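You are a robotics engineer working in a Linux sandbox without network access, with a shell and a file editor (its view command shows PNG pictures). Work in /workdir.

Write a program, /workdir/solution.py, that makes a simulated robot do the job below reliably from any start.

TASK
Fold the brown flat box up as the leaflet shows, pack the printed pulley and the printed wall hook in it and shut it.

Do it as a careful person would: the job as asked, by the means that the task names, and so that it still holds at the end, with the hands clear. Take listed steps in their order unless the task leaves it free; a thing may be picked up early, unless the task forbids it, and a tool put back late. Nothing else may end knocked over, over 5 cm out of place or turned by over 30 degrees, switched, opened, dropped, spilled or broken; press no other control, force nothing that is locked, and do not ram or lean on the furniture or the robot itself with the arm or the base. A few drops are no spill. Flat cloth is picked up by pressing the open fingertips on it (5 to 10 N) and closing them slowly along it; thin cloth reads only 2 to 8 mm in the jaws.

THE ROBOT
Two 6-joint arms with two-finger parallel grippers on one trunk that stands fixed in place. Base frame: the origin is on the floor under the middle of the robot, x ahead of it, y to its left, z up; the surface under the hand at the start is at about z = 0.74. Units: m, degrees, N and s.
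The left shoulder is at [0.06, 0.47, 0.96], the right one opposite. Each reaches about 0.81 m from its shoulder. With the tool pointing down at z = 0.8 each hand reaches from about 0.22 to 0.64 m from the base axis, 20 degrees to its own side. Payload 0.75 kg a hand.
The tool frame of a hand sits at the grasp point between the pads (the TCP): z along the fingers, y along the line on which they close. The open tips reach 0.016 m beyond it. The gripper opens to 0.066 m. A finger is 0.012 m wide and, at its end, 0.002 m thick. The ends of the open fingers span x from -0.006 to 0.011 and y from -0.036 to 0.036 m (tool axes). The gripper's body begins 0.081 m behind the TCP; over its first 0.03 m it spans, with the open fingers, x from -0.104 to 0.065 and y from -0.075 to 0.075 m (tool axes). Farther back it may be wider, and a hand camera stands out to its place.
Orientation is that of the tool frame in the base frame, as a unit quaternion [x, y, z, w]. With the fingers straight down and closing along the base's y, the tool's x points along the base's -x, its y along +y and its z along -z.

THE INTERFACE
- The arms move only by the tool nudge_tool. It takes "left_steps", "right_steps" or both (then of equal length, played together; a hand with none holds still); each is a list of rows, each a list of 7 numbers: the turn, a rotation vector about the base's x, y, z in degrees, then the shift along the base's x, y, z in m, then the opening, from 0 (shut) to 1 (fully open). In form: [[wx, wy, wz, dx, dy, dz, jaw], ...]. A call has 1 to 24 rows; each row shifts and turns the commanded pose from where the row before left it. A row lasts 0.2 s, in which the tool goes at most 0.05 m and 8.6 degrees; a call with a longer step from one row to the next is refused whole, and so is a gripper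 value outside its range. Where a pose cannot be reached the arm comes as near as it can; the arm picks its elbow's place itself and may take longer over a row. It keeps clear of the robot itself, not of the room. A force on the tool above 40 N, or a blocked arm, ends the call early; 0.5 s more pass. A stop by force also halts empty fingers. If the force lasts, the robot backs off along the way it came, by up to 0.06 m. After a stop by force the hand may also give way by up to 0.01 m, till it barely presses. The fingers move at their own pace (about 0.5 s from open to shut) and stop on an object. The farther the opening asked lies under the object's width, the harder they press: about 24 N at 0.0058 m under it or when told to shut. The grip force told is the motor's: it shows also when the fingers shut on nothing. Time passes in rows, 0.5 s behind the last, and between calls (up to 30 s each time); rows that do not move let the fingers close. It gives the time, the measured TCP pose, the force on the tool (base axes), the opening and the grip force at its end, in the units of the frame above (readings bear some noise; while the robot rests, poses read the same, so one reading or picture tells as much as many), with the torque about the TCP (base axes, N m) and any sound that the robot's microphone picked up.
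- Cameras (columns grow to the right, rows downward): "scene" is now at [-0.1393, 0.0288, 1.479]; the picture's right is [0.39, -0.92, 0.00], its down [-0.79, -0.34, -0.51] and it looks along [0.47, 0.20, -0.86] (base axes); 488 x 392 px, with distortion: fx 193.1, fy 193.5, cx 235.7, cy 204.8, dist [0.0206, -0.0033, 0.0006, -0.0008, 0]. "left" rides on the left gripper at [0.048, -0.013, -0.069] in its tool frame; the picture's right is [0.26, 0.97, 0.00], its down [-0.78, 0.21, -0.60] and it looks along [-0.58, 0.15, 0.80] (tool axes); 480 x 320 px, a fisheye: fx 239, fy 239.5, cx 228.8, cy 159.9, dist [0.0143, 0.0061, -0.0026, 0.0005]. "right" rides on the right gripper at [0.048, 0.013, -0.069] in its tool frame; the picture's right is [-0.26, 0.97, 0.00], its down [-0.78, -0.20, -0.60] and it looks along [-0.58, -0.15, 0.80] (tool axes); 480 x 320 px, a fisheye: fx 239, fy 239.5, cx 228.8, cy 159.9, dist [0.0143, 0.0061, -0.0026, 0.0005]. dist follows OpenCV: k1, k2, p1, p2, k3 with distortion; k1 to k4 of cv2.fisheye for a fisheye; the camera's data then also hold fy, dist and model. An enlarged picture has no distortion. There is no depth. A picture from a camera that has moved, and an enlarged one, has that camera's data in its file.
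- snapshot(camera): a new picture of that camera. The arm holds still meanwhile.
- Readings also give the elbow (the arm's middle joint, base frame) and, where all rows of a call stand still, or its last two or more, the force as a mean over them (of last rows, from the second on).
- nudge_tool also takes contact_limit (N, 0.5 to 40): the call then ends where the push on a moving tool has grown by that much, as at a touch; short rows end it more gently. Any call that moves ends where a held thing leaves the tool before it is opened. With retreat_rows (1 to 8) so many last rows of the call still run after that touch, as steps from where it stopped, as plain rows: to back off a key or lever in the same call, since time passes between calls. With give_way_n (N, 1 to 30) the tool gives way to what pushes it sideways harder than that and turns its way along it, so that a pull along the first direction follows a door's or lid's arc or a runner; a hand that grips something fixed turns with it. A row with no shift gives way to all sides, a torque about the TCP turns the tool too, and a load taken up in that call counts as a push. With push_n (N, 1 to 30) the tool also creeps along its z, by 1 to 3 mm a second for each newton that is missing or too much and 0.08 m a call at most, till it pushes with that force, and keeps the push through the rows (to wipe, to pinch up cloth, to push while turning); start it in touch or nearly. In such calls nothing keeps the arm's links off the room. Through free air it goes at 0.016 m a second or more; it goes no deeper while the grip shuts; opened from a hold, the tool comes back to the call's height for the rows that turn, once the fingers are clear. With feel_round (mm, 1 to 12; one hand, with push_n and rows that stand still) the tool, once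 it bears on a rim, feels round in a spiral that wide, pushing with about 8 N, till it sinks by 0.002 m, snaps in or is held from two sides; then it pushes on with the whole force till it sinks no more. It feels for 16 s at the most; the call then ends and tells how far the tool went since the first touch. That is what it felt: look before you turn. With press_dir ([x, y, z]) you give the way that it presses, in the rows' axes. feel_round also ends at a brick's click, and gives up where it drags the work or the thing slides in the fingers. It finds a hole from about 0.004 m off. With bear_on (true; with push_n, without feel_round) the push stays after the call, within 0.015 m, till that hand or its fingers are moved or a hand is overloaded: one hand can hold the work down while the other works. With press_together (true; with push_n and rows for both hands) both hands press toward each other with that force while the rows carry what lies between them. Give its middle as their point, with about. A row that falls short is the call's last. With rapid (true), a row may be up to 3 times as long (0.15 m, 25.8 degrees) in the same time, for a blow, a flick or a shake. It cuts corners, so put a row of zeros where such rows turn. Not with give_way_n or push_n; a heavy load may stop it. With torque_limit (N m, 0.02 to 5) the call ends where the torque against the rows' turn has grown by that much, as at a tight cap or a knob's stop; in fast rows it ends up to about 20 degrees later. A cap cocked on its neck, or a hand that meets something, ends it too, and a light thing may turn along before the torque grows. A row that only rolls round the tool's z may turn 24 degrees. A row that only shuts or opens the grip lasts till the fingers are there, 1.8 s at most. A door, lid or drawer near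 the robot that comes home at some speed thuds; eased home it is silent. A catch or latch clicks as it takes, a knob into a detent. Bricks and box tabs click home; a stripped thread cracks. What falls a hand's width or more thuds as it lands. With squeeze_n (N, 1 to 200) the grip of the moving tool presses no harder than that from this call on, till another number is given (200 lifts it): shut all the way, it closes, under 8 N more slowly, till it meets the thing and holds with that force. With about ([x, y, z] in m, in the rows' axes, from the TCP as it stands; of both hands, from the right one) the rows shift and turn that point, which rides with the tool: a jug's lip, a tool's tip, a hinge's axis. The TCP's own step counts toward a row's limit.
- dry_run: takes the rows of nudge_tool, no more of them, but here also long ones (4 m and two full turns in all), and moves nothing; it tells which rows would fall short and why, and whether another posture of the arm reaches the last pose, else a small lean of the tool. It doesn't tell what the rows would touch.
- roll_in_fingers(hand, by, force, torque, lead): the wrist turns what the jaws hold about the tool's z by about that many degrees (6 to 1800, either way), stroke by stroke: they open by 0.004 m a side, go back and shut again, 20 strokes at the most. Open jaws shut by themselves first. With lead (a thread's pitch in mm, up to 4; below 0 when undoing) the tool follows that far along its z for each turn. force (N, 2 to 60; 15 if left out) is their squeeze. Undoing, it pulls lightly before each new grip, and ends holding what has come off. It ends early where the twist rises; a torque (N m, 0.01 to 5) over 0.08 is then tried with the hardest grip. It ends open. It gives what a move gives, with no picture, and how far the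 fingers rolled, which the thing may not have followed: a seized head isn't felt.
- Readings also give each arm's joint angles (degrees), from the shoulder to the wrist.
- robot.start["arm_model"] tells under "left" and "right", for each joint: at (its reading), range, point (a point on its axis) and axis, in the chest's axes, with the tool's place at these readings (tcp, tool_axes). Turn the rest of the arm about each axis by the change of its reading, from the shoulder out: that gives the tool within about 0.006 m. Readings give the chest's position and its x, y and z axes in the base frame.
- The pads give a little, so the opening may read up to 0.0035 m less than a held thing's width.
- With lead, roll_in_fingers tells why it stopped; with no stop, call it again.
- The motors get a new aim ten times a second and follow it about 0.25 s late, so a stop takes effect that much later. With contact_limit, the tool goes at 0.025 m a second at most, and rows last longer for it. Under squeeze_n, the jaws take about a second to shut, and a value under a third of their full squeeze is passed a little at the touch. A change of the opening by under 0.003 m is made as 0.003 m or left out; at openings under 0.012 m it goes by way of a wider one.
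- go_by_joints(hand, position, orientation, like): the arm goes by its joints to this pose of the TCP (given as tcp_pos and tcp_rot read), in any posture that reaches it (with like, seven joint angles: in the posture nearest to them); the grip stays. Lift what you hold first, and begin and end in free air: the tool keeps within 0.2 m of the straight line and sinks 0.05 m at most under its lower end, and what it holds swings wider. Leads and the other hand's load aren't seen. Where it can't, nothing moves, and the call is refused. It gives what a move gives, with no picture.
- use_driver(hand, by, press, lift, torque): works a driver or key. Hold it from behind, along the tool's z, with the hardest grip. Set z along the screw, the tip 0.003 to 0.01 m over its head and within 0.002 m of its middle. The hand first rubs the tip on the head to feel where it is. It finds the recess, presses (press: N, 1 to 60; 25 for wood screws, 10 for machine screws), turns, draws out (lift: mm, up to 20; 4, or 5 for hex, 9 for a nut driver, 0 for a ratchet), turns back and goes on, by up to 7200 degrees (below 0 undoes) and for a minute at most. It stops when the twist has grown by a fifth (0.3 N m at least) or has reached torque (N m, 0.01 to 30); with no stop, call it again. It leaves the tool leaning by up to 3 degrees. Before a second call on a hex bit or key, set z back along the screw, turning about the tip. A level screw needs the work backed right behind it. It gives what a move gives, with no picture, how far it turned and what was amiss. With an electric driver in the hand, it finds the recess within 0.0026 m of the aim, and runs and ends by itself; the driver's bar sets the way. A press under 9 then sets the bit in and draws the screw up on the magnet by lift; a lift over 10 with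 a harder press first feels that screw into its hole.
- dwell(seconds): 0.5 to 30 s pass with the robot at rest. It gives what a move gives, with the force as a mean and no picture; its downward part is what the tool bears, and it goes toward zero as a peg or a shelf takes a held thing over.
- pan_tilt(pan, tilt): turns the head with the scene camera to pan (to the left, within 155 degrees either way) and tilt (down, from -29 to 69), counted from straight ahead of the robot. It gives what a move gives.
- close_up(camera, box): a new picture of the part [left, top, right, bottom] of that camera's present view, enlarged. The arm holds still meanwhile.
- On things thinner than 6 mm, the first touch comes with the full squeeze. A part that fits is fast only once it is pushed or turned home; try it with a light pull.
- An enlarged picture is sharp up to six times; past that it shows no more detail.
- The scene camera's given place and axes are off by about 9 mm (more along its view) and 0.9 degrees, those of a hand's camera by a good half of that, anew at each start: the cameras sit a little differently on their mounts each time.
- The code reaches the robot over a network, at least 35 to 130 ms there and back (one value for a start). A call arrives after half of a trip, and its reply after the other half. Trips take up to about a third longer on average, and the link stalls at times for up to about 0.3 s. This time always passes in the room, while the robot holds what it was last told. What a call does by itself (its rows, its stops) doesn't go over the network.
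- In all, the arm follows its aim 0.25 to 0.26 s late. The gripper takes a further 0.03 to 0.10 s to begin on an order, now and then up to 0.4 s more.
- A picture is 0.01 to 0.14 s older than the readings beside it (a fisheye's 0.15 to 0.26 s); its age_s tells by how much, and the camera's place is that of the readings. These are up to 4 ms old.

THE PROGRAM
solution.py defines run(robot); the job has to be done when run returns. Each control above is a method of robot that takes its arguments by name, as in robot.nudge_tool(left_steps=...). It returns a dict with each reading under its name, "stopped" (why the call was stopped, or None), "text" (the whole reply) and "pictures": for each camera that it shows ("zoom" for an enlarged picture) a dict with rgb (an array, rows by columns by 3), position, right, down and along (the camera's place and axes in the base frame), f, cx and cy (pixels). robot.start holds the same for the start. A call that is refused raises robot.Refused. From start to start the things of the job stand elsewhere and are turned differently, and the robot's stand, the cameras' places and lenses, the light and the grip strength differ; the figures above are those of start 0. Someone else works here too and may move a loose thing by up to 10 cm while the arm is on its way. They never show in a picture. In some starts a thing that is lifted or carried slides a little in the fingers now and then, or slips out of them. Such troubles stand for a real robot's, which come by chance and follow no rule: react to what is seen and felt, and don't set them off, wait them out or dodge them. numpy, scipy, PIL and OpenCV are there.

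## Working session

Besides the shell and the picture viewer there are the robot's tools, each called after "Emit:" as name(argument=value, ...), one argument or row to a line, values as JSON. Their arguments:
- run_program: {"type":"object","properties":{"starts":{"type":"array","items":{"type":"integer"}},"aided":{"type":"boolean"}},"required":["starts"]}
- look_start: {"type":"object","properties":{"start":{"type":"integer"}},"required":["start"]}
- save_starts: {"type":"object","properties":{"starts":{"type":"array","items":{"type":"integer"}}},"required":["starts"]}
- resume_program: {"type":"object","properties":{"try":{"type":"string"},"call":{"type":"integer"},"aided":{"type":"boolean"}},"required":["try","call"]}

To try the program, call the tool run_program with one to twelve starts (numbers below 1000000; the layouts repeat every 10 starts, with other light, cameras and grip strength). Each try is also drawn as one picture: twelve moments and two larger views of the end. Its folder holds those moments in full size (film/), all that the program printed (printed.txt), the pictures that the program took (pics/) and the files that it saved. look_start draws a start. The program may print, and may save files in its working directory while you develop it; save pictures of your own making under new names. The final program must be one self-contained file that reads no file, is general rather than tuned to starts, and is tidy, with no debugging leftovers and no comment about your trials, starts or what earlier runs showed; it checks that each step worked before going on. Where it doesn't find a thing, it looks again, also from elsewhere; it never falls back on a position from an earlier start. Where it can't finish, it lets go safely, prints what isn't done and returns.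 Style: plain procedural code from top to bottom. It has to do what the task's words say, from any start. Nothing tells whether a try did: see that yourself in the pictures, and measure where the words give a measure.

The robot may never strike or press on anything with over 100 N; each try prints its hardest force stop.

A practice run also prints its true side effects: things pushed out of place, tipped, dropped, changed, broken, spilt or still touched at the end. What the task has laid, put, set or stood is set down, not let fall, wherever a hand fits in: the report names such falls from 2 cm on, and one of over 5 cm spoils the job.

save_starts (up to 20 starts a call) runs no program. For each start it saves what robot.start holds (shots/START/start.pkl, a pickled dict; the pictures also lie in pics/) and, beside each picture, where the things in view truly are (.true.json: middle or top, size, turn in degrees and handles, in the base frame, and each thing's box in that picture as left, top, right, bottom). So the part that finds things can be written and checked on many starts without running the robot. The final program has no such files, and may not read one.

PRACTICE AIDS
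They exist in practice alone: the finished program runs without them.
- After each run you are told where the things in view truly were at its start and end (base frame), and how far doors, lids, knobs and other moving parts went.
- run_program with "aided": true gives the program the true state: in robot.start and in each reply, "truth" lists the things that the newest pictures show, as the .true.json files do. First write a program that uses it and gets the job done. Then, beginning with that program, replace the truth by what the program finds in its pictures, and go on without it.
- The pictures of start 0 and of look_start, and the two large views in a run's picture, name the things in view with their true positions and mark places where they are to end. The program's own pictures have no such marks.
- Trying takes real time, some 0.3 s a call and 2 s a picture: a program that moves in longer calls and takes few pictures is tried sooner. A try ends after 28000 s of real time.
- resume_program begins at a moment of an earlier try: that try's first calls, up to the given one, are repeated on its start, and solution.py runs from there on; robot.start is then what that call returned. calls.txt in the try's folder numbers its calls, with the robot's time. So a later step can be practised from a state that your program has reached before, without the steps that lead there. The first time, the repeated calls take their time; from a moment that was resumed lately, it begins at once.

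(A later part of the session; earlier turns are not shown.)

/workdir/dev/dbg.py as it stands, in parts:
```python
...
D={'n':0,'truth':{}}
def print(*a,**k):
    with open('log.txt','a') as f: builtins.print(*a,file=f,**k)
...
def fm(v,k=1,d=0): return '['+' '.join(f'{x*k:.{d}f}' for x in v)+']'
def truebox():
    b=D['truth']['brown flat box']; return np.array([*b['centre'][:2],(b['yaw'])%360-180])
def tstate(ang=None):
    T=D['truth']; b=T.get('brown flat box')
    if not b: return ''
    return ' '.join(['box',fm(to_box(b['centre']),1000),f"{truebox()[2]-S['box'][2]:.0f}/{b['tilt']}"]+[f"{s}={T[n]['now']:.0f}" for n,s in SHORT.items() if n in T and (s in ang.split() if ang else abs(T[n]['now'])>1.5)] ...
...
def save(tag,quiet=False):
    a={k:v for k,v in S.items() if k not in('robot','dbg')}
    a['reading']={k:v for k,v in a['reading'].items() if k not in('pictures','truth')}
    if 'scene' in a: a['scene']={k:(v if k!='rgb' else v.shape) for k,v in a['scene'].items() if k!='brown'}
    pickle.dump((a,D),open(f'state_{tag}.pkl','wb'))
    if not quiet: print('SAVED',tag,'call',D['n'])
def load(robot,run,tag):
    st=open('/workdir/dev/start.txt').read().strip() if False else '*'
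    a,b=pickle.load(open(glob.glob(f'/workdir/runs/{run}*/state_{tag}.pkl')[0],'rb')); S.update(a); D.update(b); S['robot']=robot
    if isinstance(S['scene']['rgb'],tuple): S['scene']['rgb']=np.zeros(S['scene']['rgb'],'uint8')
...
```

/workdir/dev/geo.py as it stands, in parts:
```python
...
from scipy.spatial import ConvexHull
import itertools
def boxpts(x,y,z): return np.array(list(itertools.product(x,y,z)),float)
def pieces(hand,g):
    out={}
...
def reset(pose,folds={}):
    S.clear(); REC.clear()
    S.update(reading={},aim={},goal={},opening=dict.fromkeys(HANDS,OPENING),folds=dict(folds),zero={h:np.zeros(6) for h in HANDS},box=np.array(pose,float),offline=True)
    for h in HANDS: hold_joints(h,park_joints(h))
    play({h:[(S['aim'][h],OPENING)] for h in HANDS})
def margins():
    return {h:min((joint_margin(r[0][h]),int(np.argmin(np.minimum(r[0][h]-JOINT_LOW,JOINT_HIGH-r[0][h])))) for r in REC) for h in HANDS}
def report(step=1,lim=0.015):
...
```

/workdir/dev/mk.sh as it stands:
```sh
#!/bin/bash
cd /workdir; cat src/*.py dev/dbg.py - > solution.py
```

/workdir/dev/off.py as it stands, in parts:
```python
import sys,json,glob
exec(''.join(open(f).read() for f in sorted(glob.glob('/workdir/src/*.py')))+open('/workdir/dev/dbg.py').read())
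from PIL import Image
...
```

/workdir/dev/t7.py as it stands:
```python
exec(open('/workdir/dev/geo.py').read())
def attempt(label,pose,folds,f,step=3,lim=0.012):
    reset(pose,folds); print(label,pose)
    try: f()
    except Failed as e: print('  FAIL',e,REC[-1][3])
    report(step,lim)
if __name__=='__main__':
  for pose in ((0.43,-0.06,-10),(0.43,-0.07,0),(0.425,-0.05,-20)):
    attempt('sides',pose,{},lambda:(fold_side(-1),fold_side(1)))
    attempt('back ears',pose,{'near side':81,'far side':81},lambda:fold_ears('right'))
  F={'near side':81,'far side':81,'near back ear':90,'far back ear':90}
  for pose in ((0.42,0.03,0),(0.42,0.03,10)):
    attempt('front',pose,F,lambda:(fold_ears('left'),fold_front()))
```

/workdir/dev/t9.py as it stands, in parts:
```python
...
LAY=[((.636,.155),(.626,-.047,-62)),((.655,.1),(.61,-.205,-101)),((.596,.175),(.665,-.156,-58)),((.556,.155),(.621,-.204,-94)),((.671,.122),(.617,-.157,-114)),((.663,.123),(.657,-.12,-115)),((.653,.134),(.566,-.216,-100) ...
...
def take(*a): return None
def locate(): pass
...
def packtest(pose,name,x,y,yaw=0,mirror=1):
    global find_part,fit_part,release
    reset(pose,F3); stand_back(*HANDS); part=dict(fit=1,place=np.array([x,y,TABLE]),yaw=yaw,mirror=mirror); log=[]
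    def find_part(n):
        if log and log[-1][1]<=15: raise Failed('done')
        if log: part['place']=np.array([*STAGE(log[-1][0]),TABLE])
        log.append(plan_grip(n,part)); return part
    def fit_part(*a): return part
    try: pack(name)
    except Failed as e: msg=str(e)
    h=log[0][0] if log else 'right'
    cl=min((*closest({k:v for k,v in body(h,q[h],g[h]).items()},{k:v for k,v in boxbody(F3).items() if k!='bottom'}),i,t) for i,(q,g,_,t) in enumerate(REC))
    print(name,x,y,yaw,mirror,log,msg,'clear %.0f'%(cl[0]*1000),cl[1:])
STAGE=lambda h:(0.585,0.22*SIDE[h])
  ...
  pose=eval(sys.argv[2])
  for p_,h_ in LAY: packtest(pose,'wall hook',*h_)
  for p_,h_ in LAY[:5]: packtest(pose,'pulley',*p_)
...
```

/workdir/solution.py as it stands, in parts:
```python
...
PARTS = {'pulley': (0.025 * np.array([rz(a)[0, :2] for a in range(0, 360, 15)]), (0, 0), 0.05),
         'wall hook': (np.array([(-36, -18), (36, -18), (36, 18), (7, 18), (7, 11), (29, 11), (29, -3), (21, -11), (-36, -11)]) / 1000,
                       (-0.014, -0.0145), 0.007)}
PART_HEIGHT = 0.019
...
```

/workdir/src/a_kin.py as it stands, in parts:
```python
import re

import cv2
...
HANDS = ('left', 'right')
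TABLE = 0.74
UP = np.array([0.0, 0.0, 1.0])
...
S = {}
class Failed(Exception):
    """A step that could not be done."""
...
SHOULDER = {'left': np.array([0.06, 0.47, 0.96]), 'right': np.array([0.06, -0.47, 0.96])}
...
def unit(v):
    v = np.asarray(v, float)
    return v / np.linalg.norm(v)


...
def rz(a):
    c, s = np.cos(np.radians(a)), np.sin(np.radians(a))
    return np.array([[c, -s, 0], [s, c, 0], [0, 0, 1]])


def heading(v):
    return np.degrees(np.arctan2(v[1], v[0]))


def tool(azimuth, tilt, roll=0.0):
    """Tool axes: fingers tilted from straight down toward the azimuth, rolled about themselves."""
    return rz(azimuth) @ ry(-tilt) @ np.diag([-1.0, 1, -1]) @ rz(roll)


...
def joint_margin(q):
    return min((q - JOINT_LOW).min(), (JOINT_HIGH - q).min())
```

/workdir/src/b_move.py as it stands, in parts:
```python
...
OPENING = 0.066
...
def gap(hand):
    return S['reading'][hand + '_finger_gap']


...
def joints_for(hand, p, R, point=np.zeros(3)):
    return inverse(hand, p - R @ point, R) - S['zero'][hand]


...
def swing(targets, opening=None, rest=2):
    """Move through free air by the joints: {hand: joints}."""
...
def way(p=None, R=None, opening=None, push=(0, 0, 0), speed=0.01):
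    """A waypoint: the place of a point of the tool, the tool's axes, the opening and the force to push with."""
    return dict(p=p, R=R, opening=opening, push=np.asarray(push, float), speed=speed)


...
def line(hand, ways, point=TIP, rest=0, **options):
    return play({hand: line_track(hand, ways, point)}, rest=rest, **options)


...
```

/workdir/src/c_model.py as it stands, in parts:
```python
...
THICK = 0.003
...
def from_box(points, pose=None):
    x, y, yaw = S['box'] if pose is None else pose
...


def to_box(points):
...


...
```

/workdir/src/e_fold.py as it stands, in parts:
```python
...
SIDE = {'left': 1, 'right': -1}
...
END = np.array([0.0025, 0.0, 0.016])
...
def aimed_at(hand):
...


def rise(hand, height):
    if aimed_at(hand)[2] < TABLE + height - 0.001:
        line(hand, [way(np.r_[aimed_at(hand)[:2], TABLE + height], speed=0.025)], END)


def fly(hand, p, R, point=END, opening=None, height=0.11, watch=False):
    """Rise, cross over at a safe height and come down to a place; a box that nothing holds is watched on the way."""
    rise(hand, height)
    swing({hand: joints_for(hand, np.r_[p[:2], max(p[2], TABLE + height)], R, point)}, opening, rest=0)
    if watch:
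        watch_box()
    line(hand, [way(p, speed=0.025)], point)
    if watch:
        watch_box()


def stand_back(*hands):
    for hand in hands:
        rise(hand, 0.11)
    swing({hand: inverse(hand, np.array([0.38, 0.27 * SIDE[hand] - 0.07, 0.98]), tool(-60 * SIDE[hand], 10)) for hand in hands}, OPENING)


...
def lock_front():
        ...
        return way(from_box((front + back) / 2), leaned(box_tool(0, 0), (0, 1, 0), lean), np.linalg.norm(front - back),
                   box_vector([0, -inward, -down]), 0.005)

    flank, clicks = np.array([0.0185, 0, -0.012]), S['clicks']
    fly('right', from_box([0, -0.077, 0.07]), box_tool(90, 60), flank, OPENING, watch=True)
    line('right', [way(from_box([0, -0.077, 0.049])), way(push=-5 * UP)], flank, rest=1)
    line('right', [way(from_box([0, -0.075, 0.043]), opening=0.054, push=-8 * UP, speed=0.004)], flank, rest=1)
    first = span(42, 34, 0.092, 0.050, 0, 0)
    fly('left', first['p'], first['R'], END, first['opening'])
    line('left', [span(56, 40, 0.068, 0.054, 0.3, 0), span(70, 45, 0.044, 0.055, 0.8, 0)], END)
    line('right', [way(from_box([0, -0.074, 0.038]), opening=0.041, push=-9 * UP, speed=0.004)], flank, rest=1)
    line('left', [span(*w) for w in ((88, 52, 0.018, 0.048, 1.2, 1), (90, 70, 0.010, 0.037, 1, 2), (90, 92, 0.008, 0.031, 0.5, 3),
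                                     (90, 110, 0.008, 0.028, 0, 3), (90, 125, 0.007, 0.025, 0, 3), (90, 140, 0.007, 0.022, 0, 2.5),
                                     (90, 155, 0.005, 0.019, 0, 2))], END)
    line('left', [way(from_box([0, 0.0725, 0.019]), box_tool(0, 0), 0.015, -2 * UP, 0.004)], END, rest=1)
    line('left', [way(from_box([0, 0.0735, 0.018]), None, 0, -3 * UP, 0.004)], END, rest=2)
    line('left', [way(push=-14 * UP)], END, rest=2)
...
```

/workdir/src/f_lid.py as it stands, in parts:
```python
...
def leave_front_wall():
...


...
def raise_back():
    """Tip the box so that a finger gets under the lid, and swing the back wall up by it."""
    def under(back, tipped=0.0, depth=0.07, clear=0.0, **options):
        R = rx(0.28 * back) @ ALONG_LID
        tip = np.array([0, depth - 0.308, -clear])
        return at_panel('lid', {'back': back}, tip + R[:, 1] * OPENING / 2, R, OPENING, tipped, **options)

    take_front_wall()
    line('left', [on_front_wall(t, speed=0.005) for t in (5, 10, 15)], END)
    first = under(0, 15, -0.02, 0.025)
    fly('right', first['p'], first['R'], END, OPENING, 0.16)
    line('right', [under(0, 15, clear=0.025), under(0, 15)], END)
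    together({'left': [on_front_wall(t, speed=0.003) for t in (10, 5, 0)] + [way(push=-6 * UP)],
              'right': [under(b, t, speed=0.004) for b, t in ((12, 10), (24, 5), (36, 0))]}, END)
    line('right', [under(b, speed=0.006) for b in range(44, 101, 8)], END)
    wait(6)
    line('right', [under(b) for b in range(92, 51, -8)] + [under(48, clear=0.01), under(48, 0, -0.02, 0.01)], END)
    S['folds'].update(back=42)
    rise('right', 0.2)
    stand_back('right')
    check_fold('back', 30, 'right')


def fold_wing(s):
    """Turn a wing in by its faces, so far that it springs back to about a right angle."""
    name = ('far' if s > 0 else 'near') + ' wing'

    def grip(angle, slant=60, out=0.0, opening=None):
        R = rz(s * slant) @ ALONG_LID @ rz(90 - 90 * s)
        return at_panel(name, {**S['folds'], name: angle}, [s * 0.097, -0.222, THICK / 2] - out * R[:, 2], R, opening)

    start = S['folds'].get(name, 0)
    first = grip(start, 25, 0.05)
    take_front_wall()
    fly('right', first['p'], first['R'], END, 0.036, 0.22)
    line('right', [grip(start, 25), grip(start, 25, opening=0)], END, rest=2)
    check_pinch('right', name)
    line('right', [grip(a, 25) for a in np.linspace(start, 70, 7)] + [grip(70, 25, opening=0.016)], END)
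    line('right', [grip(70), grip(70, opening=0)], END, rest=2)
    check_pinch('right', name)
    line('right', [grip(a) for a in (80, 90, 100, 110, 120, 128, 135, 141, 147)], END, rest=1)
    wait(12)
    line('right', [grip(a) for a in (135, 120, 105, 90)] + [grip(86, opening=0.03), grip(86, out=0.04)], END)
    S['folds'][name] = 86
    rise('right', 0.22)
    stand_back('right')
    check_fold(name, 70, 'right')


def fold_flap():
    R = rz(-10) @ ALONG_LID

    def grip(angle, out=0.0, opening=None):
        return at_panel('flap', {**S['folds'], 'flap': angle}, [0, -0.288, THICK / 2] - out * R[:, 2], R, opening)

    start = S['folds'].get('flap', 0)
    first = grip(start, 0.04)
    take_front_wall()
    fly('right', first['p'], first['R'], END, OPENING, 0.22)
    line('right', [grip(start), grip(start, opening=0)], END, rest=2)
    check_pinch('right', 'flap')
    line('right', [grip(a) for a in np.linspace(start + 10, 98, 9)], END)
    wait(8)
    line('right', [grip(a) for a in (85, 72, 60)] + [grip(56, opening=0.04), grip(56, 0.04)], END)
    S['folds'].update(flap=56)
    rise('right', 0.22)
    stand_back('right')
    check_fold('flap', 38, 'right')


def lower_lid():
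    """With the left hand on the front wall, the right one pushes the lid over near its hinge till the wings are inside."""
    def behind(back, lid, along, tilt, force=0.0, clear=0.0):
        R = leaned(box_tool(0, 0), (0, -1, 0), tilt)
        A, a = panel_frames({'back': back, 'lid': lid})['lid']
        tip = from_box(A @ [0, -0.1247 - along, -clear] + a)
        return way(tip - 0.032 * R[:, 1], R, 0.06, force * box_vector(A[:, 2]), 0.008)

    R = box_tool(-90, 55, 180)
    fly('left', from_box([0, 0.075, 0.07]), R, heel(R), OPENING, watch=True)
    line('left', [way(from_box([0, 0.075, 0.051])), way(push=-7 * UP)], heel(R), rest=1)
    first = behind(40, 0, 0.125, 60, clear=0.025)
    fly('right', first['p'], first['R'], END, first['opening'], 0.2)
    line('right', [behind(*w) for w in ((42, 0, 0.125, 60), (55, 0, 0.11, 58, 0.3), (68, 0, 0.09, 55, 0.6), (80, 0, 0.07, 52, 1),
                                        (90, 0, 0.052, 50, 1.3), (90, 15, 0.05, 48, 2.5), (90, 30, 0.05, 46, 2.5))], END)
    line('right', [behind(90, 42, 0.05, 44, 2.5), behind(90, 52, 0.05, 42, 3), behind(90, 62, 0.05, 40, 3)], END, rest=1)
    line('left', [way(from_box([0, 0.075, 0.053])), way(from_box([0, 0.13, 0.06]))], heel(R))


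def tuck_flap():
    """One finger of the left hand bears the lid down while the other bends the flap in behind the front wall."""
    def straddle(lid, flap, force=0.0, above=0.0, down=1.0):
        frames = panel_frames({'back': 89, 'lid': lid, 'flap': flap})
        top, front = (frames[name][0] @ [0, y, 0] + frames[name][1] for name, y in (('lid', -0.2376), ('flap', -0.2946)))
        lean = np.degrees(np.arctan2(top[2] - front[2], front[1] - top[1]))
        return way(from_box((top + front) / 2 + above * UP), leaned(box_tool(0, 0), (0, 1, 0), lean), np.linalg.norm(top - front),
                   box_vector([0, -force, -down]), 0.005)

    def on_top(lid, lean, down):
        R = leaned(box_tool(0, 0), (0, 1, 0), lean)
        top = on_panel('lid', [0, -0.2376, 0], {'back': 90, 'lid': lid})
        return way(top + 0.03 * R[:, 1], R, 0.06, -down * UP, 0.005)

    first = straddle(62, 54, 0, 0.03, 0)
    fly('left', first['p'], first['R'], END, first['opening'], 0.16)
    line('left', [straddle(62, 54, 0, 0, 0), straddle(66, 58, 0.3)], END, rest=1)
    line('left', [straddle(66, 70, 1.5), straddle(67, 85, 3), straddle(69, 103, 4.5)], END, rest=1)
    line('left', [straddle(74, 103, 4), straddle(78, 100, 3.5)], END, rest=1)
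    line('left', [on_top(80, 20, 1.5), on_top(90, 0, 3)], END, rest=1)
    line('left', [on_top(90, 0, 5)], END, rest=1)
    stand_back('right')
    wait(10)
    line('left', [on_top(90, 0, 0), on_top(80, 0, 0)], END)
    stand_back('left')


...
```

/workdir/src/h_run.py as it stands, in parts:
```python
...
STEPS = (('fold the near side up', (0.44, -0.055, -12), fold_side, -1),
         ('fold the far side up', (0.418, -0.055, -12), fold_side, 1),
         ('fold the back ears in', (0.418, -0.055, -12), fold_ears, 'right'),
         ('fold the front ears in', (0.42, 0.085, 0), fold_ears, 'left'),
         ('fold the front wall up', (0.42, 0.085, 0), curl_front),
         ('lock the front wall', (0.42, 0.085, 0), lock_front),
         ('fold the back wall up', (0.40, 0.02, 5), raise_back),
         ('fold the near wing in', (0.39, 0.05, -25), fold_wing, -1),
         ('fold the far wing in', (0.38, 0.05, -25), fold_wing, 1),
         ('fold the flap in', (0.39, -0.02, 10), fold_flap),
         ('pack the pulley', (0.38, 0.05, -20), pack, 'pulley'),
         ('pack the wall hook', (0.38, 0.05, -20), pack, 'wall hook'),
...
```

```bash
cd /workdir; cat > src/g_pack.py <<'EOF'


# ---------------------------------------------------------------- packing

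def block(xs, ys, zs):
    return [(x, y, z) for x in np.linspace(*xs, 5) for y in np.linspace(*ys, 5) for z in zs]


# Points of the gripper's rail, bracket and camera, from between the fingertips.
HULL = np.array(block((-0.02, 0.032), (-0.075, 0.075), (-0.075, -0.105)) + block((-0.105, -0.03), (-0.022, 0.022), (-0.083, -0.14))
                + block((0.035, 0.065), (-0.028, 0.028), (-0.062, -0.095))) - END
FINGERS = np.array(block((-0.005, 0.005), (-0.035, 0.035), (0,)) + block((-0.025, 0.025), (-0.055, 0.055), (-0.05,)))


def clearance(p, R):
    """How far a gripper beside the open box keeps from the table, the tray and the lid."""
    x, y, z = to_box(p + np.vstack([FINGERS, HULL]) @ R.T).T
    tray = np.max([np.abs(x) - 0.085, np.abs(y) - 0.08, z - 0.052], axis=0)
    lid = np.max([np.abs(x) - 0.085, np.abs(y + 0.155) - 0.08, z - 0.17], axis=0)
    if np.abs(to_box(p)[:2]).max() < 0.08:
        tray, lid = tray[len(FINGERS):], lid[len(FINGERS):]
    return min(z[len(FINGERS):].min(), tray.min(), lid.min())


def comfort(hand, p, R):
    """How many degrees the arm's joints keep from their limits and from the stretched arm."""
    q = joints_for(hand, p, R, END)
    return min(joint_margin(q), q[2] - 24)


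def part_grip(name, part, hand, tilt, roll):
    """The tool's axes, and the fingertips' place for an opening, that grip a part with the fingers tilted outward."""
    _, (u, v), width = PARTS[name]
    middle = part['place'] + rz(part['yaw']) @ [u, part['mirror'] * v, PART_HEIGHT / 2]
    R = tool(heading(middle - SHOULDER[hand]), tilt)
    if name == 'wall hook':
        across = unit(np.cross(R[:, 2], rz(part['yaw'])[:, 0]))
        R = np.column_stack([np.cross(across, R[:, 2]), across, R[:, 2]])
    R = R @ rz(roll)

    def place(opening):
        height = TABLE + 0.003 + abs(R[2, 1]) * opening / 2 + 0.006 * abs(R[2, 0])
        return middle + R[:, 2] * (height - middle[2]) / R[2, 2]

    return R, place


def place_in_box(name, part, hand, R, p):
    """The best of the ways to set a part that is held like this down in its half of the bottom: comfort, place, axes."""
    options = []
    for side in (1, -1):
        if name == 'pulley':
            spin, spot = S['box'][2] + 90 * side - heading(R[:, 1]), (-0.03, -0.003)
        else:
            spin, spot = S['box'][2] + 90 * side - part['yaw'], (0.025 if side * part['mirror'] < 0 else 0.037, -0.004 - 0.014 * side)
        grip = part['place'] + rz(part['yaw']) @ [PARTS[name][1][0], part['mirror'] * PARTS[name][1][1], 0]
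        p1, R1 = from_box([*spot, THICK]) + rz(spin) @ (p - grip), rz(spin) @ R
        wrist = abs(joints_for(hand, p1, R1, END)[5] - joints_for(hand, p, R, END)[5])
        options.append((min(comfort(hand, p1 + z * UP, R1) for z in (0, 0.07)) - wrist / 100, p1, R1))
    return max(options, key=lambda option: option[0])


def plan_grip(name, part):
    """The hand, tilt and roll that reach a part best, and the place to slide it to if it is too far off to be lifted well."""
    options = []
    for hand in HANDS:
        nearer = np.array([0.55, 0.2 * SIDE[hand], TABLE])
        for tilt in range(0, 51, 5):
            for roll in (0, 180, 90, 270)[:4 if name == 'pulley' and tilt <= 5 else 2]:
                R, place = part_grip(name, part, hand, tilt, roll)
                p = place(PARTS[name][2])
                lift = tilt <= 10 and place_in_box(name, part, hand, R, p)[0] > 8
                path = [p - 0.06 * R[:, 2], p] + ([] if lift else [p + t * (nearer - part['place']) for t in (0.3, 0.6, 1)])
                ease, room = min(comfort(hand, point, R) for point in path), min(clearance(point, R) for point in path)
                if ease > 0 and room > 0.003:
                    wrist = abs(joints_for(hand, p, R, END)[5])
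                    merit = 20 * lift + min(ease, 15) + 1000 * min(room, 0.015) - 0.4 * tilt - wrist / 100 - 3 * (roll % 180 > 0)
                    options.append((merit, hand, tilt, roll, None if lift else nearer))
    if not options:
        raise Failed('the %s lies where no hand gets at it' % name)
    return max(options, key=lambda option: option[0])[1:]


def holding(hand, name):
    width = PARTS[name][2]
    return S['reading'][hand + '_grasp_force'] > 3 and 0.4 * width < gap(hand) < width + 0.015


def grip_part(name, part, hand, tilt, roll):
    """Look again from close by, then close the fingers on the part. Tells how it was gripped, or None."""
    width = PARTS[name][2]
    opening = min(width + 0.026, OPENING)
    R, place = part_grip(name, part, hand, tilt, roll)
    above = place(opening) - 0.06 * R[:, 2]
    rise(hand, 0.2)
    swing({hand: joints_for(hand, above - 0.08 * R[:, 2], R, END)}, OPENING, rest=0)
    line(hand, [way(above, speed=0.02)], END, rest=3)
    again = fit_part(name, take(hand), part['place'], 0.03)
    if again['fit'] < 0.45 or np.linalg.norm(again['place'] - part['place']) > 0.015:
        return None
    if again['fit'] > 0.65:
        if np.cos(np.radians(again['yaw'] - part['yaw'])) < 0.95:
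            return None
        part = again
    R, place = part_grip(name, part, hand, tilt, roll)
    line(hand, [way(place(opening) - 0.04 * R[:, 2], R, opening), way(place(opening), speed=0.006)], END, rest=1)
    line(hand, [way(place(width + 0.008), opening=width + 0.008, speed=0.005), way(opening=0)], END, rest=2)
    return (part, R, place(width + 0.008)) if holding(hand, name) else None


def release(hand, name):
    line(hand, [way(opening=min(max(gap(hand), PARTS[name][2]) + 0.013, OPENING), speed=0.004)], END, rest=1)
    line(hand, [way(aimed_at(hand) - 0.08 * S['goal'][hand][1][:, 2])], END)


def in_box(name, part):
    """Whether the part lies on the bottom, clear of where the wings and the flap come down."""
    outline = np.column_stack([PARTS[name][0] * [1, part['mirror']], 0 * PARTS[name][0][:, 0]])
    x, y, _ = to_box(part['place'] + outline @ rz(part['yaw']).T).T
    return np.abs(x).max() < 0.074 and -0.076 < y.min() and y.max() < 0.06


def pack(name):
    leave_front_wall()
    set_down = False
    for _ in range(8):
        part = find_part(name)
        locate()
        if set_down and in_box(name, part):
            return
        set_down = False
        hand, tilt, roll, nearer = plan_grip(name, part)
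        gripped = grip_part(name, part, hand, tilt, roll)
        if gripped:
            part, R, p = gripped
            if nearer is not None:
                line(hand, [way(p + nearer - part['place'])], END, rest=1)
            else:
                _, p1, R1 = place_in_box(name, part, hand, R, p)
                line(hand, [way(p + 0.075 * UP)], END)
                if holding(hand, name):
                    swing({hand: joints_for(hand, p1 + 0.072 * UP, R1, END)})
                if holding(hand, name):
                    line(hand, [way(p1 + 0.02 * UP), way(p1, push=-1.5 * UP, speed=0.005)], END, rest=2)
                    set_down = holding(hand, name)
        release(hand, name)
        stand_back(hand)
    raise Failed('the %s could not be put in the box' % name)
EOF
python3 - <<'EOF'
p='/workdir/dev/t9.py'; s=open(p).read()
s=s.replace("if log and log[-1][1]<=15: raise Failed('done')","if log and log[-1][3] is None: raise Failed('done')")
s=s.replace("np.array([*STAGE(log[-1][0]),TABLE])","log[-1][3]")
s=s.replace("print(name,x,y,yaw,mirror,log,msg","print(name,x,y,yaw,mirror,[(l[0][0],*l[1:3]) for l in log[:3]],msg")
s=s.replace("for p_,h_ in LAY: packtest(pose,'wall hook',*h_)","for p_,h_ in LAY: packtest(pose,'wall hook',*h_); packtest(pose,'wall hook',h_[0],h_[1],h_[2]+180,-1)")
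open(p,'w').write(s)
EOF
python3 dev/t9.py p "(0.38,0.0,-20)"
```

```text
wall hook 0.626 -0.047 -62 1 [('r', 30, 180), ('r', 0, 180)] done clear 11 ('fing-1', 'far side', 164, 'r packtest:8')
wall hook 0.626 -0.047 118 -1 [('r', 30, 0), ('r', 0, 180)] done clear 19 ('fing-1', 'far side', 148, 'r packtest:8')
wall hook 0.61 -0.205 -101 1 [('r', 10, 0)] done clear 26 ('fing-1', 'far side', 65, 'r packtest:8')
wall hook 0.61 -0.205 79 -1 [('r', 10, 180)] done clear 21 ('fing-1', 'far back ear', 60, 'r packtest:8')
wall hook 0.665 -0.156 -58 1 [('r', 25, 180), ('r', 0, 180)] done clear 11 ('fing-1', 'far side', 158, 'r packtest:8')
wall hook 0.665 -0.156 122 -1 [('r', 25, 0), ('r', 0, 180)] done clear 19 ('fing-1', 'far side', 142, 'r packtest:8')
wall hook 0.621 -0.204 -94 1 [('r', 10, 0)] done clear 26 ('fing+1', 'far side', 49, 'r packtest:8')
wall hook 0.621 -0.204 86 -1 [('r', 10, 180)] done clear 22 ('fing-1', 'far back ear', 62, 'r packtest:8')
wall hook 0.617 -0.157 -114 1 [('r', 25, 0), ('r', 5, 0)] done clear 12 ('rail', 'far wing', 54, 'r packtest:8')
wall hook 0.617 -0.157 66 -1 [('r', 10, 180)] done clear 19 ('fing-1', 'far back ear', 60, 'r packtest:8')
wall hook 0.657 -0.12 -115 1 [('r', 30, 180), ('r', 5, 0)] done clear 6 ('rail', 'far wing', 74, 'r packtest:8')
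wall hook 0.657 -0.12 65 -1 [('r', 25, 180), ('r', 0, 180)] done clear 12 ('rail', 'far wing', 58, 'r packtest:8')
wall hook 0.566 -0.216 -100 1 [('r', 5, 0)] done clear 23 ('fing-1', 'far side', 62, 'r packtest:8')
wall hook 0.566 -0.216 80 -1 [('r', 0, 180)] done clear 19 ('fing-1', 'far side', 62, 'r packtest:8')
wall hook 0.639 -0.081 -109 1 [] the wall hook lies where no hand gets at it clear 89 ('fing+1', 'flap', 7, 'b packtest:2')
wall hook 0.639 -0.081 71 -1 [('r', 30, 180), ('r', 0, 180)] done clear 9 ('rail', 'far wing', 62, 'r packtest:8')
wall hook 0.652 -0.205 -60 1 [('r', 25, 180), ('r', 0, 180)] done clear 10 ('rail', 'lid', 61, 'r packtest:8')
wall hook 0.652 -0.205 120 -1 [('r', 25, 0), ('r', 0, 180)] done clear 19 ('fing-1', 'far side', 141, 'r packtest:8')
wall hook 0.649 -0.184 -116 1 [('r', 25, 0), ('r', 5, 0)] done clear 10 ('rail', 'far wing', 56, 'r packtest:8')
wall hook 0.649 -0.184 64 -1 [('r', 25, 180), ('r', 0, 180)] done clear 8 ('rail', 'far wing', 56, 'r packtest:8')
pulley 0.636 0.155 0 1 [('l', 25, 0), ('l', 5, 0)] done clear 14 ('fing-1', 'near back ear', 128, 'l packtest:8')
pulley 0.655 0.1 0 1 [] the pulley lies where no hand gets at it clear 89 ('fing+1', 'flap', 7, 'b packtest:2')
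pulley 0.596 0.175 0 1 [('l', 10, 0)] done clear 13 ('fing+1', 'near side', 63, 'l packtest:8')
pulley 0.556 0.155 0 1 [('l', 10, 0)] done clear 13 ('fing+1', 'near side', 61, 'l packtest:8')
pulley 0.671 0.122 0 1 [] the pulley lies where no hand gets at it clear 89 ('fing+1', 'flap', 7, 'b packtest:2')
wall hook 0.6 0 -90 1 [('l', 30, 0), ('l', 5, 180)] done clear 4 ('rail', 'top', 45, 'l packtest:8')
wall hook 0.7 -0.1 -90 1 [] the wall hook lies where no hand gets at it clear 89 ('fing+1', 'flap', 7, 'b packtest:2')
wall hook 0.55 -0.1 -90 1 [('r', 5, 0)] done clear 23 ('fing-1', 'far side', 64, 'r packtest:8')
wall hook 0.6 0.04 -90 1 [('l', 25, 180), ('l', 5, 180)] done clear 15 ('rail', 'top', 31, 'l packtest:8')
wall hook 0.68 -0.02 -90 1 [] the wall hook lies where no hand gets at it clear 89 ('fing+1', 'flap', 7, 'b packtest:2')
wall hook 0.53 -0.28 -90 1 [('r', 0, 180)] done clear 11 ('fing-1', 'far side', 91, 'r packtest:8')
pulley 0.6 0 0 1 [('r', 40, 0), ('r', 5, 0)] done clear 13 ('rail', 'lid', 74, 'r packtest:8')
pulley 0.7 0.05 0 1 [] the pulley lies where no hand gets at it clear 89 ('fing+1', 'flap', 7, 'b packtest:2')
pulley 0.55 0.05 0 1 [('l', 15, 0), ('l', 5, 0)] done clear 4 ('fing-1', 'far side', 28, 'l packtest:8')
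pulley 0.5 0.2 0 1 [('l', 0, 0)] done clear 15 ('fing-1', 'near back ear', 66, 'l packtest:8')
pulley 0.72 0.15 0 1 [] the pulley lies where no hand gets at it clear 89 ('fing+1', 'flap', 7, 'b packtest:2')
```

```bash
cd /workdir; python3 - <<'EOF'
p='/workdir/src/g_pack.py'; s=open(p).read()
i=s.index('def plan_grip'); j=s.index('def holding')
s=s[:i]+'''def plan_grip(name, part):
    """The hand, tilt and roll that reach a part best, and the slide that brings it nearer if it is too far off to be lifted."""
    options = []
    for hand, tilt, roll, most in itertools.product(HANDS, range(0, 51, 5), (0, 180, 90, 270), (0, 0.04, 0.08, 0.2)):
        if roll % 180 and (name != 'pulley' or tilt > 5):
            continue
        R, place = part_grip(name, part, hand, tilt, roll)
        p, slide = place(PARTS[name][2]), [0.55, 0.2 * SIDE[hand], TABLE] - part['place']
        slide = unit(slide) * min(most, np.linalg.norm(slide))
        if not most and (tilt > 10 or place_in_box(name, part, hand, R, p)[0] < 8):
            continue
        path = [p + t * slide - back * R[:, 2] for t in (0, 0.5, 1) for back in (0, 0.08)]
        ease, room = min(comfort(hand, point, R) for point in path), min(clearance(point, R) for point in path)
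        if ease > 0 and room > 0.003:
            merit = 40 * (not most) + 60 * np.linalg.norm(slide) + min(ease, 12) + 1000 * min(room, 0.015) - 0.4 * tilt
            options.append((merit - abs(joints_for(hand, p, R, END)[5]) / 100 - roll % 180 / 30, hand, tilt, roll, slide))
    if not options:
        raise Failed('the %s lies where no hand gets at it' % name)
    return max(options, key=lambda option: option[0])[1:]


'''+s[j:]
s=s.replace("hand, tilt, roll, nearer = plan_grip","hand, tilt, roll, slide = plan_grip")
s=s.replace("""            if nearer is not None:
                line(hand, [way(p + nearer - part['place'])], END, rest=1)""","""            if slide.any():
                line(hand, [way(p + slide)], END, rest=1)""")
s=s.replace("    rise(hand, 0.2)\n","    rise(hand)\n")
open(p,'w').write(s)
p='/workdir/src/a_kin.py'; s=open(p).read()
s=s.replace("import re\n","import itertools\nimport re\n"); open(p,'w').write(s)
p='/workdir/src/e_fold.py'; s=open(p).read()
def rep(a,b):
    global s
    assert a in s,a
    s=s.replace(a,b)
rep('''def rise(hand, height):
    if aimed_at(hand)[2] < TABLE + height - 0.001:
        line(hand, [way(np.r_[aimed_at(hand)[:2], TABLE + height], speed=0.025)], END)
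''','''def safe_height():
    return TABLE + (0.21 if S['folds'].get('back') else 0.11)


def rise(hand):
    if aimed_at(hand)[2] < safe_height() - 0.001:
        line(hand, [way(np.r_[aimed_at(hand)[:2], safe_height()], speed=0.025)], END)
''')
rep("def fly(hand, p, R, point=END, opening=None, height=0.11, watch=False):","def fly(hand, p, R, point=END, opening=None, watch=False):")
rep("    rise(hand, height)\n","    rise(hand)\n")
rep("max(p[2], TABLE + height)","max(p[2], safe_height())")
rep("        rise(hand, 0.11)\n","        rise(hand)\n")
open(p,'w').write(s)
p='/workdir/src/f_lid.py'; s=open(p).read()
rep("    rise('right', 0.2)\n","")
rep("    rise('right', 0.22)\n","")
rep(", OPENING, 0.16)",", OPENING)")
rep(", 0.036, 0.22)",", 0.036)")
rep(", OPENING, 0.22)",", OPENING)")
rep("first['opening'], 0.2)","first['opening'])")
rep("first['opening'], 0.16)","first['opening'])")
open(p,'w').write(s)
p='/workdir/src/h_run.py'; s=open(p).read()
rep("                rise(hand, 0.2)\n","")
rep("(0.38, 0.05, -20), pack","(0.38, 0.0, -20), pack")
rep("(0.39, 0.05, -25), fold_wing","(0.39, 0.05, -25), fold_wing")
rep("(0.38, 0.05, -25), fold_wing","(0.39, 0.05, -25), fold_wing")
open(p,'w').write(s)
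p='/workdir/dev/t9.py'; s=open(p).read()
s=s.replace("log[-1][3] is None","not log[-1][3].any()").replace("part['place']=log[-1][3]","part['place']=part['place']+log[-1][3]")
s+='''
if sys.argv[1]=='a':
  folds={}
  for what,pose,action,*args in STEPS:
    if action is pack: continue
    reset(pose,folds); stand_back(*HANDS); S['clicks']=0
    if action is shut_lid:
        _t=tuck_flap
        def tuck_flap(): S['folds'].update(back=90,lid=64); _t()
    try: action(*args)
    except Failed as e: print('FAIL',e)
    folds=dict(S['folds'])
    if action is lock_front: folds=dict(F); folds.pop('back')
    print(what,margins()); report(3,0.008)
'''
open(p,'w').write(s)
EOF
python3 dev/t9.py p "(0.38,0.0,-20)" | cut -c1-150; python3 dev/t9.py a | grep -v "^rows" | sed 's/np.float64//g; s/\([0-9]\)\.[0-9]\{5,\}/\1/g' | grep -v "lfing -5 fing-1 inner [0-9]*$"
```

```text
wall hook 0.626 -0.047 -62 1 [('r', 30, 180), ('r', 20, 180)] the wall hook lies where no hand gets at it clear 18 ('rail', 'far wing', 63, 'r packtes
wall hook 0.626 -0.047 118 -1 [('r', 30, 0)] the wall hook lies where no hand gets at it clear 33 ('rail', 'far wing', 72, 'r packtest:8')
wall hook 0.61 -0.205 -101 1 [('r', 10, 0)] done clear 26 ('fing-1', 'far side', 65, 'r packtest:8')
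wall hook 0.61 -0.205 79 -1 [('r', 10, 180)] done clear 21 ('fing-1', 'far back ear', 60, 'r packtest:8')
wall hook 0.665 -0.156 -58 1 [('r', 30, 180), ('r', 5, 0)] done clear 7 ('fing+1', 'far side', 159, 'r packtest:8')
wall hook 0.665 -0.156 122 -1 [('r', 25, 0)] the wall hook lies where no hand gets at it clear 33 ('rail', 'far wing', 67, 'r packtest:8')
wall hook 0.621 -0.204 -94 1 [('r', 10, 0)] done clear 26 ('fing+1', 'far side', 49, 'r packtest:8')
wall hook 0.621 -0.204 86 -1 [('r', 10, 180)] done clear 22 ('fing-1', 'far back ear', 62, 'r packtest:8')
wall hook 0.617 -0.157 -114 1 [('r', 25, 0), ('r', 10, 0)] done clear 23 ('fing-1', 'far side', 117, 'r packtest:8')
wall hook 0.617 -0.157 66 -1 [('r', 10, 180)] done clear 19 ('fing-1', 'far back ear', 60, 'r packtest:8')
wall hook 0.657 -0.12 -115 1 [('r', 35, 0), ('r', 10, 0)] done clear 20 ('rail', 'far wing', 55, 'r packtest:8')
wall hook 0.657 -0.12 65 -1 [('r', 30, 180), ('r', 10, 180)] done clear 19 ('fing-1', 'far back ear', 118, 'r packtest:8')
wall hook 0.566 -0.216 -100 1 [('r', 0, 180)] done clear 11 ('fing-1', 'far side', 93, 'r packtest:8')
wall hook 0.566 -0.216 80 -1 [('r', 0, 180)] done clear 19 ('fing-1', 'far side', 62, 'r packtest:8')
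wall hook 0.639 -0.081 -109 1 [('r', 40, 0), ('r', 30, 0), ('r', 10, 0)] done clear 24 ('fing-1', 'far side', 177, 'r packtest:8')
wall hook 0.639 -0.081 71 -1 [('r', 30, 180), ('r', 10, 180)] done clear 20 ('fing-1', 'far back ear', 120, 'r packtest:8')
wall hook 0.652 -0.205 -60 1 [('r', 20, 180), ('r', 0, 180)] done clear 11 ('fing-1', 'far side', 158, 'r packtest:8')
wall hook 0.652 -0.205 120 -1 [('r', 25, 0)] the wall hook lies where no hand gets at it clear 28 ('rail', 'lid', 65, 'r packtest:8')
wall hook 0.649 -0.184 -116 1 [('r', 25, 0), ('r', 5, 0)] done clear 22 ('fing-1', 'far side', 121, 'r packtest:8')
wall hook 0.649 -0.184 64 -1 [('r', 25, 180), ('r', 0, 180)] done clear 19 ('fing-1', 'far side', 119, 'r packtest:8')
pulley 0.636 0.155 0 1 [('l', 25, 0)] the pulley lies where no hand gets at it clear 83 ('rail', 'front', 30, 'l packtest:8')
pulley 0.655 0.1 0 1 [('l', 35, 0), ('l', 10, 0)] done clear 13 ('fing+1', 'near side', 123, 'l packtest:8')
pulley 0.596 0.175 0 1 [('l', 10, 0)] done clear 13 ('fing+1', 'near side', 63, 'l packtest:8')
pulley 0.556 0.155 0 1 [('l', 10, 0)] done clear 13 ('fing+1', 'near side', 61, 'l packtest:8')
pulley 0.671 0.122 0 1 [('l', 35, 0), ('l', 10, 0)] done clear 13 ('fing+1', 'near side', 124, 'l packtest:8')
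wall hook 0.6 0 -90 1 [('l', 30, 0), ('l', 5, 180)] done clear 4 ('rail', 'top', 45, 'l packtest:8')
wall hook 0.7 -0.1 -90 1 [] the wall hook lies where no hand gets at it clear 89 ('fing+1', 'flap', 7, 'b packtest:2')
wall hook 0.55 -0.1 -90 1 [('r', 5, 0)] done clear 23 ('fing-1', 'far side', 64, 'r packtest:8')
wall hook 0.6 0.04 -90 1 [('l', 25, 180)] the wall hook lies where no hand gets at it clear 15 ('rail', 'top', 31, 'l packtest:8')
wall hook 0.68 -0.02 -90 1 [] the wall hook lies where no hand gets at it clear 89 ('fing+1', 'flap', 7, 'b packtest:2')
wall hook 0.53 -0.28 -90 1 [('r', 0, 180)] done clear 11 ('fing-1', 'far side', 91, 'r packtest:8')
pulley 0.6 0 0 1 [('l', 40, 0), ('l', 0, 0)] done clear 5 ('rail', 'top', 39, 'l packtest:8')
pulley 0.7 0.05 0 1 [] the pulley lies where no hand gets at it clear 89 ('fing+1', 'flap', 7, 'b packtest:2')
pulley 0.55 0.05 0 1 [('l', 15, 0)] the pulley lies where no hand gets at it clear 4 ('fing-1', 'far side', 28, 'l packtest:8')
pulley 0.5 0.2 0 1 [('l', 0, 0)] done clear 15 ('fing-1', 'near back ear', 66, 'l packtest:8')
pulley 0.72 0.15 0 1 [] the pulley lies where no hand gets at it clear 89 ('fing+1', 'flap', 7, 'b packtest:2')
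fold the near side up {'left': ((6), 1), 'right': ((5), 4)}
  r fold_side:4 rplat 8 rail plat 87
fold the far side up {'left': ((15), 1), 'right': ((9), 1)}
fold the back ears in {'left': ((12), 1), 'right': ((17), 5)}
fold the front ears in {'left': ((2), 5), 'right': ((13), 1)}
  l fold_ears:4 rfing 2 fing+1 far back ear 39
fold the front wall up {'left': ((22), 1), 'right': ((11), 1)}
  l curl_front:10 rfing 1 fing-1 near back ear 90
  l curl_front:11 rfing 1 fing-1 near back ear 102
  l curl_front:12 hh 2 fing-1 cam 144 | rfing 1 fing-1 near back ear 108
  l curl_front:15 hh 1 fing-1 cam 147 | rfing 1 fing-1 near back ear 147
FAIL the tabs did not click
lock the front wall {'left': ((28), 1), 'right': ((16), 1)}
  l lock_front:13 rfing -2 fing+1 near back ear 33
  l lock_front:14 rfing -2 fing+1 near back ear 45
  l lock_front:16 rfing -5 fing-1 far back ear 60
  l lock_front:19 rfing -5 fing-1 far back ear 81
  l lock_front:20 rfing -5 fing-1 far back ear 84
  l lock_front:21 rfing -5 fing-1 far back ear 87
  l lock_front:24 rfing -5 fing+1 near back ear 90
  l lock_front:25 rfing -5 fing+1 near back ear 102
  l lock_front:27 rfing -5 fing+1 near back ear 114
  l lock_front:28 rfing -5 fing+1 near back ear 126
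fold the back wall up {'left': ((24), 1), 'right': ((27), 1)}
  r raise_back:10 lfing -5 fing-1 front 39
  r raise_back:11 lfing -5 fing-1 front 51
fold the near wing in {'left': ((24), 1), 'right': ((20), 4)}
  r fold_wing:17 lfing -5 fing-1 inner 78 | rbox 5 rail flap 90
  r fold_wing:19 lfing -5 fing-1 inner 93 | rbox -1 rail flap 93
fold the far wing in {'left': ((24), 1), 'right': ((21), 4)}
  r fold_wing:17 lfing -5 fing-1 inner 78 | rbox -1 rail flap 90
  r fold_wing:19 lfing -5 fing-1 inner 93 | rbox 5 rail flap 93
fold the flap in {'left': ((20), 1), 'right': ((28), 4)}
shut the lid {'left': ((24), 1), 'right': ((25), 1)}
  l shut_lid:2 rbox -10 rail lid 93
  r shut_lid:2 lfing -0 fing+1 top 42 | rbox -20 brack flap 78
  l shut_lid:3 rfing 3 fing-1 back 102
  r shut_lid:3 lfing 7 fing+1 flap 162<string>:32: RuntimeWarning: invalid value encountered in divide
```

```bash
cd /workdir; python3 - <<'EOF'
p='/workdir/src/g_pack.py'; s=open(p).read()
s=s.replace("slide = unit(slide) * min(most, np.linalg.norm(slide))","slide *= min(most / max(np.linalg.norm(slide), 0.001), 1)")
open(p,'w').write(s)
p='/workdir/dev/dbg.py'; s=open(p).read()
s+='''
_check_fold,_watch,_match,_perform,_find_part,_plan=check_fold,watch_box,match_box,perform,find_part,plan_grip
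def match_box(pics,free=(),*a,**k):
    r=_match(pics,free,*a,**k); T=D['truth']
    if 'brown flat box' in T:
        tb=truebox(); d=(r[0]-tb); d[2]=(d[2]+180)%360-180
        print(D['n'],'  match',len(pics),fm(d*[1000,1000,1],1,1),{n:int(v) for n,v in r[1].items()},'%.2f'%r[2])
    else: print(D['n'],'  match',len(pics),fm(r[0],1,3),{n:int(v) for n,v in r[1].items()},'%.2f'%r[2])
    return r
def perform(what,*a):
    D['todo']=what; save(D['n'],True); print('==',D['n'],what,'t=%.0f'%S['reading']['clock'],tstate())
    return _perform(what,*a)
def find_part(name):
    p=_find_part(name); t=D['truth'].get('printed '+name)
    print(D['n'],'found',name,fm(p['place'][:2],1,3),p['yaw'],p['mirror'],'%.2f'%p['fit'],t and (t['centre'],t['yaw'],t['tilt'])); return p
def plan_grip(name,part):
    r=_plan(name,part)
    if not S.get('offline'): print(D['n'],'plan',*r[:3],fm(r[3],1000))
    return r
def go_on(robot,run,tag,first=None,last=None,steps=None):
    load(robot,run,tag); names=[s[0] for s in STEPS]
    i=names.index(D['todo']) if first is None else first
    for st in STEPS[i:last]:
        if not perform(*st): print('GAVE UP'); break
    print('== end',D['n'],'t=%.0f'%S['reading']['clock'],tstate()); save(D['n'],True)
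_run=run
def run(robot):
    _run(robot); print('== end',D['n'],'t=%.0f'%S['reading']['clock'],tstate())
'''
open(p,'w').write(s)
EOF
python3 dev/t9.py p "(0.38,0.0,-20)" | cut -c1-150 | grep -v done; dev/mk.sh </dev/null
```

```text
wall hook 0.7 -0.1 -90 1 [] the wall hook lies where no hand gets at it clear 89 ('fing+1', 'flap', 7, 'b packtest:2')
wall hook 0.68 -0.02 -90 1 [] the wall hook lies where no hand gets at it clear 89 ('fing+1', 'flap', 7, 'b packtest:2')
pulley 0.7 0.05 0 1 [] the pulley lies where no hand gets at it clear 89 ('fing+1', 'flap', 7, 'b packtest:2')
pulley 0.72 0.15 0 1 [] the pulley lies where no hand gets at it clear 89 ('fing+1', 'flap', 7, 'b packtest:2')
```

Emit:
run_program(
  starts=[6],
  aided=true,
)

```text
start 6: the program ran to its end; ended at 761 s after 454 calls; force stops 3, the hardest at 40 N; side effects: none; picture: runs/046_start6/film.png
truly, at the start (base frame, m): brown flat box middle [0.434, 0.014, 0.741], turned 170.0 degrees; printed pulley middle [0.653, 0.134, 0.749], turned 99.0 degrees; brown flat box inside top [0.434, 0.012, 0.743], turned 170.0 degrees; printed wall hook middle [0.566, -0.216, 0.749], turned -100.0 degrees; brown flat box lid middle [0.4, -0.18, 0.741], turned to 0.0 degrees (shut 90.0, open 0.0); brown flat box lid flap middle [0.384, -0.269, 0.741], turned to 0.0 degrees (shut 90.0, open 0.0); brown flat box right lid wing middle [0.306, -0.166, 0.741], turned to 0.0 degrees (shut 90.0, open 0.0); planet gear middle [0.385, 0.695, 0.752], turned 101.0 degrees; brown flat box left lid wing middle [0.494, -0.199, 0.741], turned to 0.0 degrees (shut 90.0, open 0.0); brown flat box back wall middle [0.417, -0.086, 0.741], turned to -0.0 degrees (shut 90.0, open 0.0);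 planet gear middle [0.41, 0.772, 0.752], turned 112.0 degrees; brown flat box right back ear middle [0.313, -0.067, 0.741], turned to 0.0 degrees (shut 90.0, open 0.0); brown flat box left back ear middle [0.521, -0.103, 0.741], turned to 0.0 degrees (shut 90.0, open 0.0); sun gear middle [0.385, 0.535, 0.769], turned -83.0 degrees; brown flat box right side middle [0.33, 0.032, 0.741], turned to -0.0 degrees (shut 90.0, open 0.0); ring gear middle [0.56, 0.715, 0.748], turned -90.0 degrees
truly, at the end (base frame, m): brown flat box middle [0.429, 0.086, 0.741], turned -180.0 degrees; printed pulley middle [0.653, 0.134, 0.749], turned 99.0 degrees; brown flat box inside top [0.429, 0.084, 0.743], turned -180.0 degrees; printed wall hook middle [0.57, -0.218, 0.749], turned -106.0 degrees; brown flat box inner wall middle [0.429, 0.17, 0.8], turned to 36.2 degrees (shut 90.0, open 0.0); brown flat box wall top middle [0.429, 0.19, 0.784], turned to 54.9 degrees (shut 90.0, open 0.0); brown flat box right front ear middle [0.372, 0.164, 0.77], turned to 80.7 degrees (shut 90.0, open 0.0); brown flat box front wall middle [0.429, 0.177, 0.761], turned to 53.7 degrees (shut 90.0, open 0.0); brown flat box left front ear middle [0.487, 0.165, 0.771], turned to 79.7 degrees (shut 90.0, open 0.0); brown flat box right side middle [0.344, 0.085, 0.765], turned to 80.6 degrees (shut 90.0, open 0.0); pin cap middle [0.375, 0.345, 0.746], turned 90.0 degrees; brown flat box left side middle [0.516, 0.087, 0.765], turned to 79.1 degrees (shut 90.0, open 0.0); folded teal t-shirt middle [0.392, -0.515, 0.771], turned -89.0 degrees; brown flat box lid flap middle [0.432, -0.201, 0.742], turned to 0.5 degrees (shut 90.0, open 0.0); brown flat box right back ear middle [0.368,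 -0.001, 0.769], turned to 61.4 degrees (shut 90.0, open 0.0); gear crank middle [0.445, 0.372, 0.754], turned -90.0 degrees
truly, parts that move: brown flat box lid turns from 90 (shut) to 0 (open) degrees: 0 at the start, -0.4 to 0 on the way, -0.2 at the end; brown flat box lid flap turns from 90 (shut) to 0 (open) degrees: 0 at the start, 0 to 0.6 on the way, 0.5 at the end; brown flat box right lid wing turns from 90 (shut) to 0 (open) degrees: 0 at the start, 0 to 0.9 on the way, 0.8 at the end; brown flat box left lid wing turns from 90 (shut) to 0 (open) degrees: 0 at the start, 0 to 0.7 on the way, 0.6 at the end; brown flat box back wall turns from 90 (shut) to 0 (open) degrees: -0 at the start, -0 to 0.4 on the way, -0 at the end; brown flat box right back ear turns from 90 (shut) to 0 (open) degrees: 0 at the start, -4.5 to 128.5 on the way, 61.4 at the end; brown flat box left back ear turns from 90 (shut) to 0 (open) degrees: 0 at the start, -1.6 to 129 on the way, 60.3 at the end; brown flat box right side turns from 90 (shut) to 0 (open) degrees: -0 at the start, -0 to 136.7 on the way, 80.6 at the end
```

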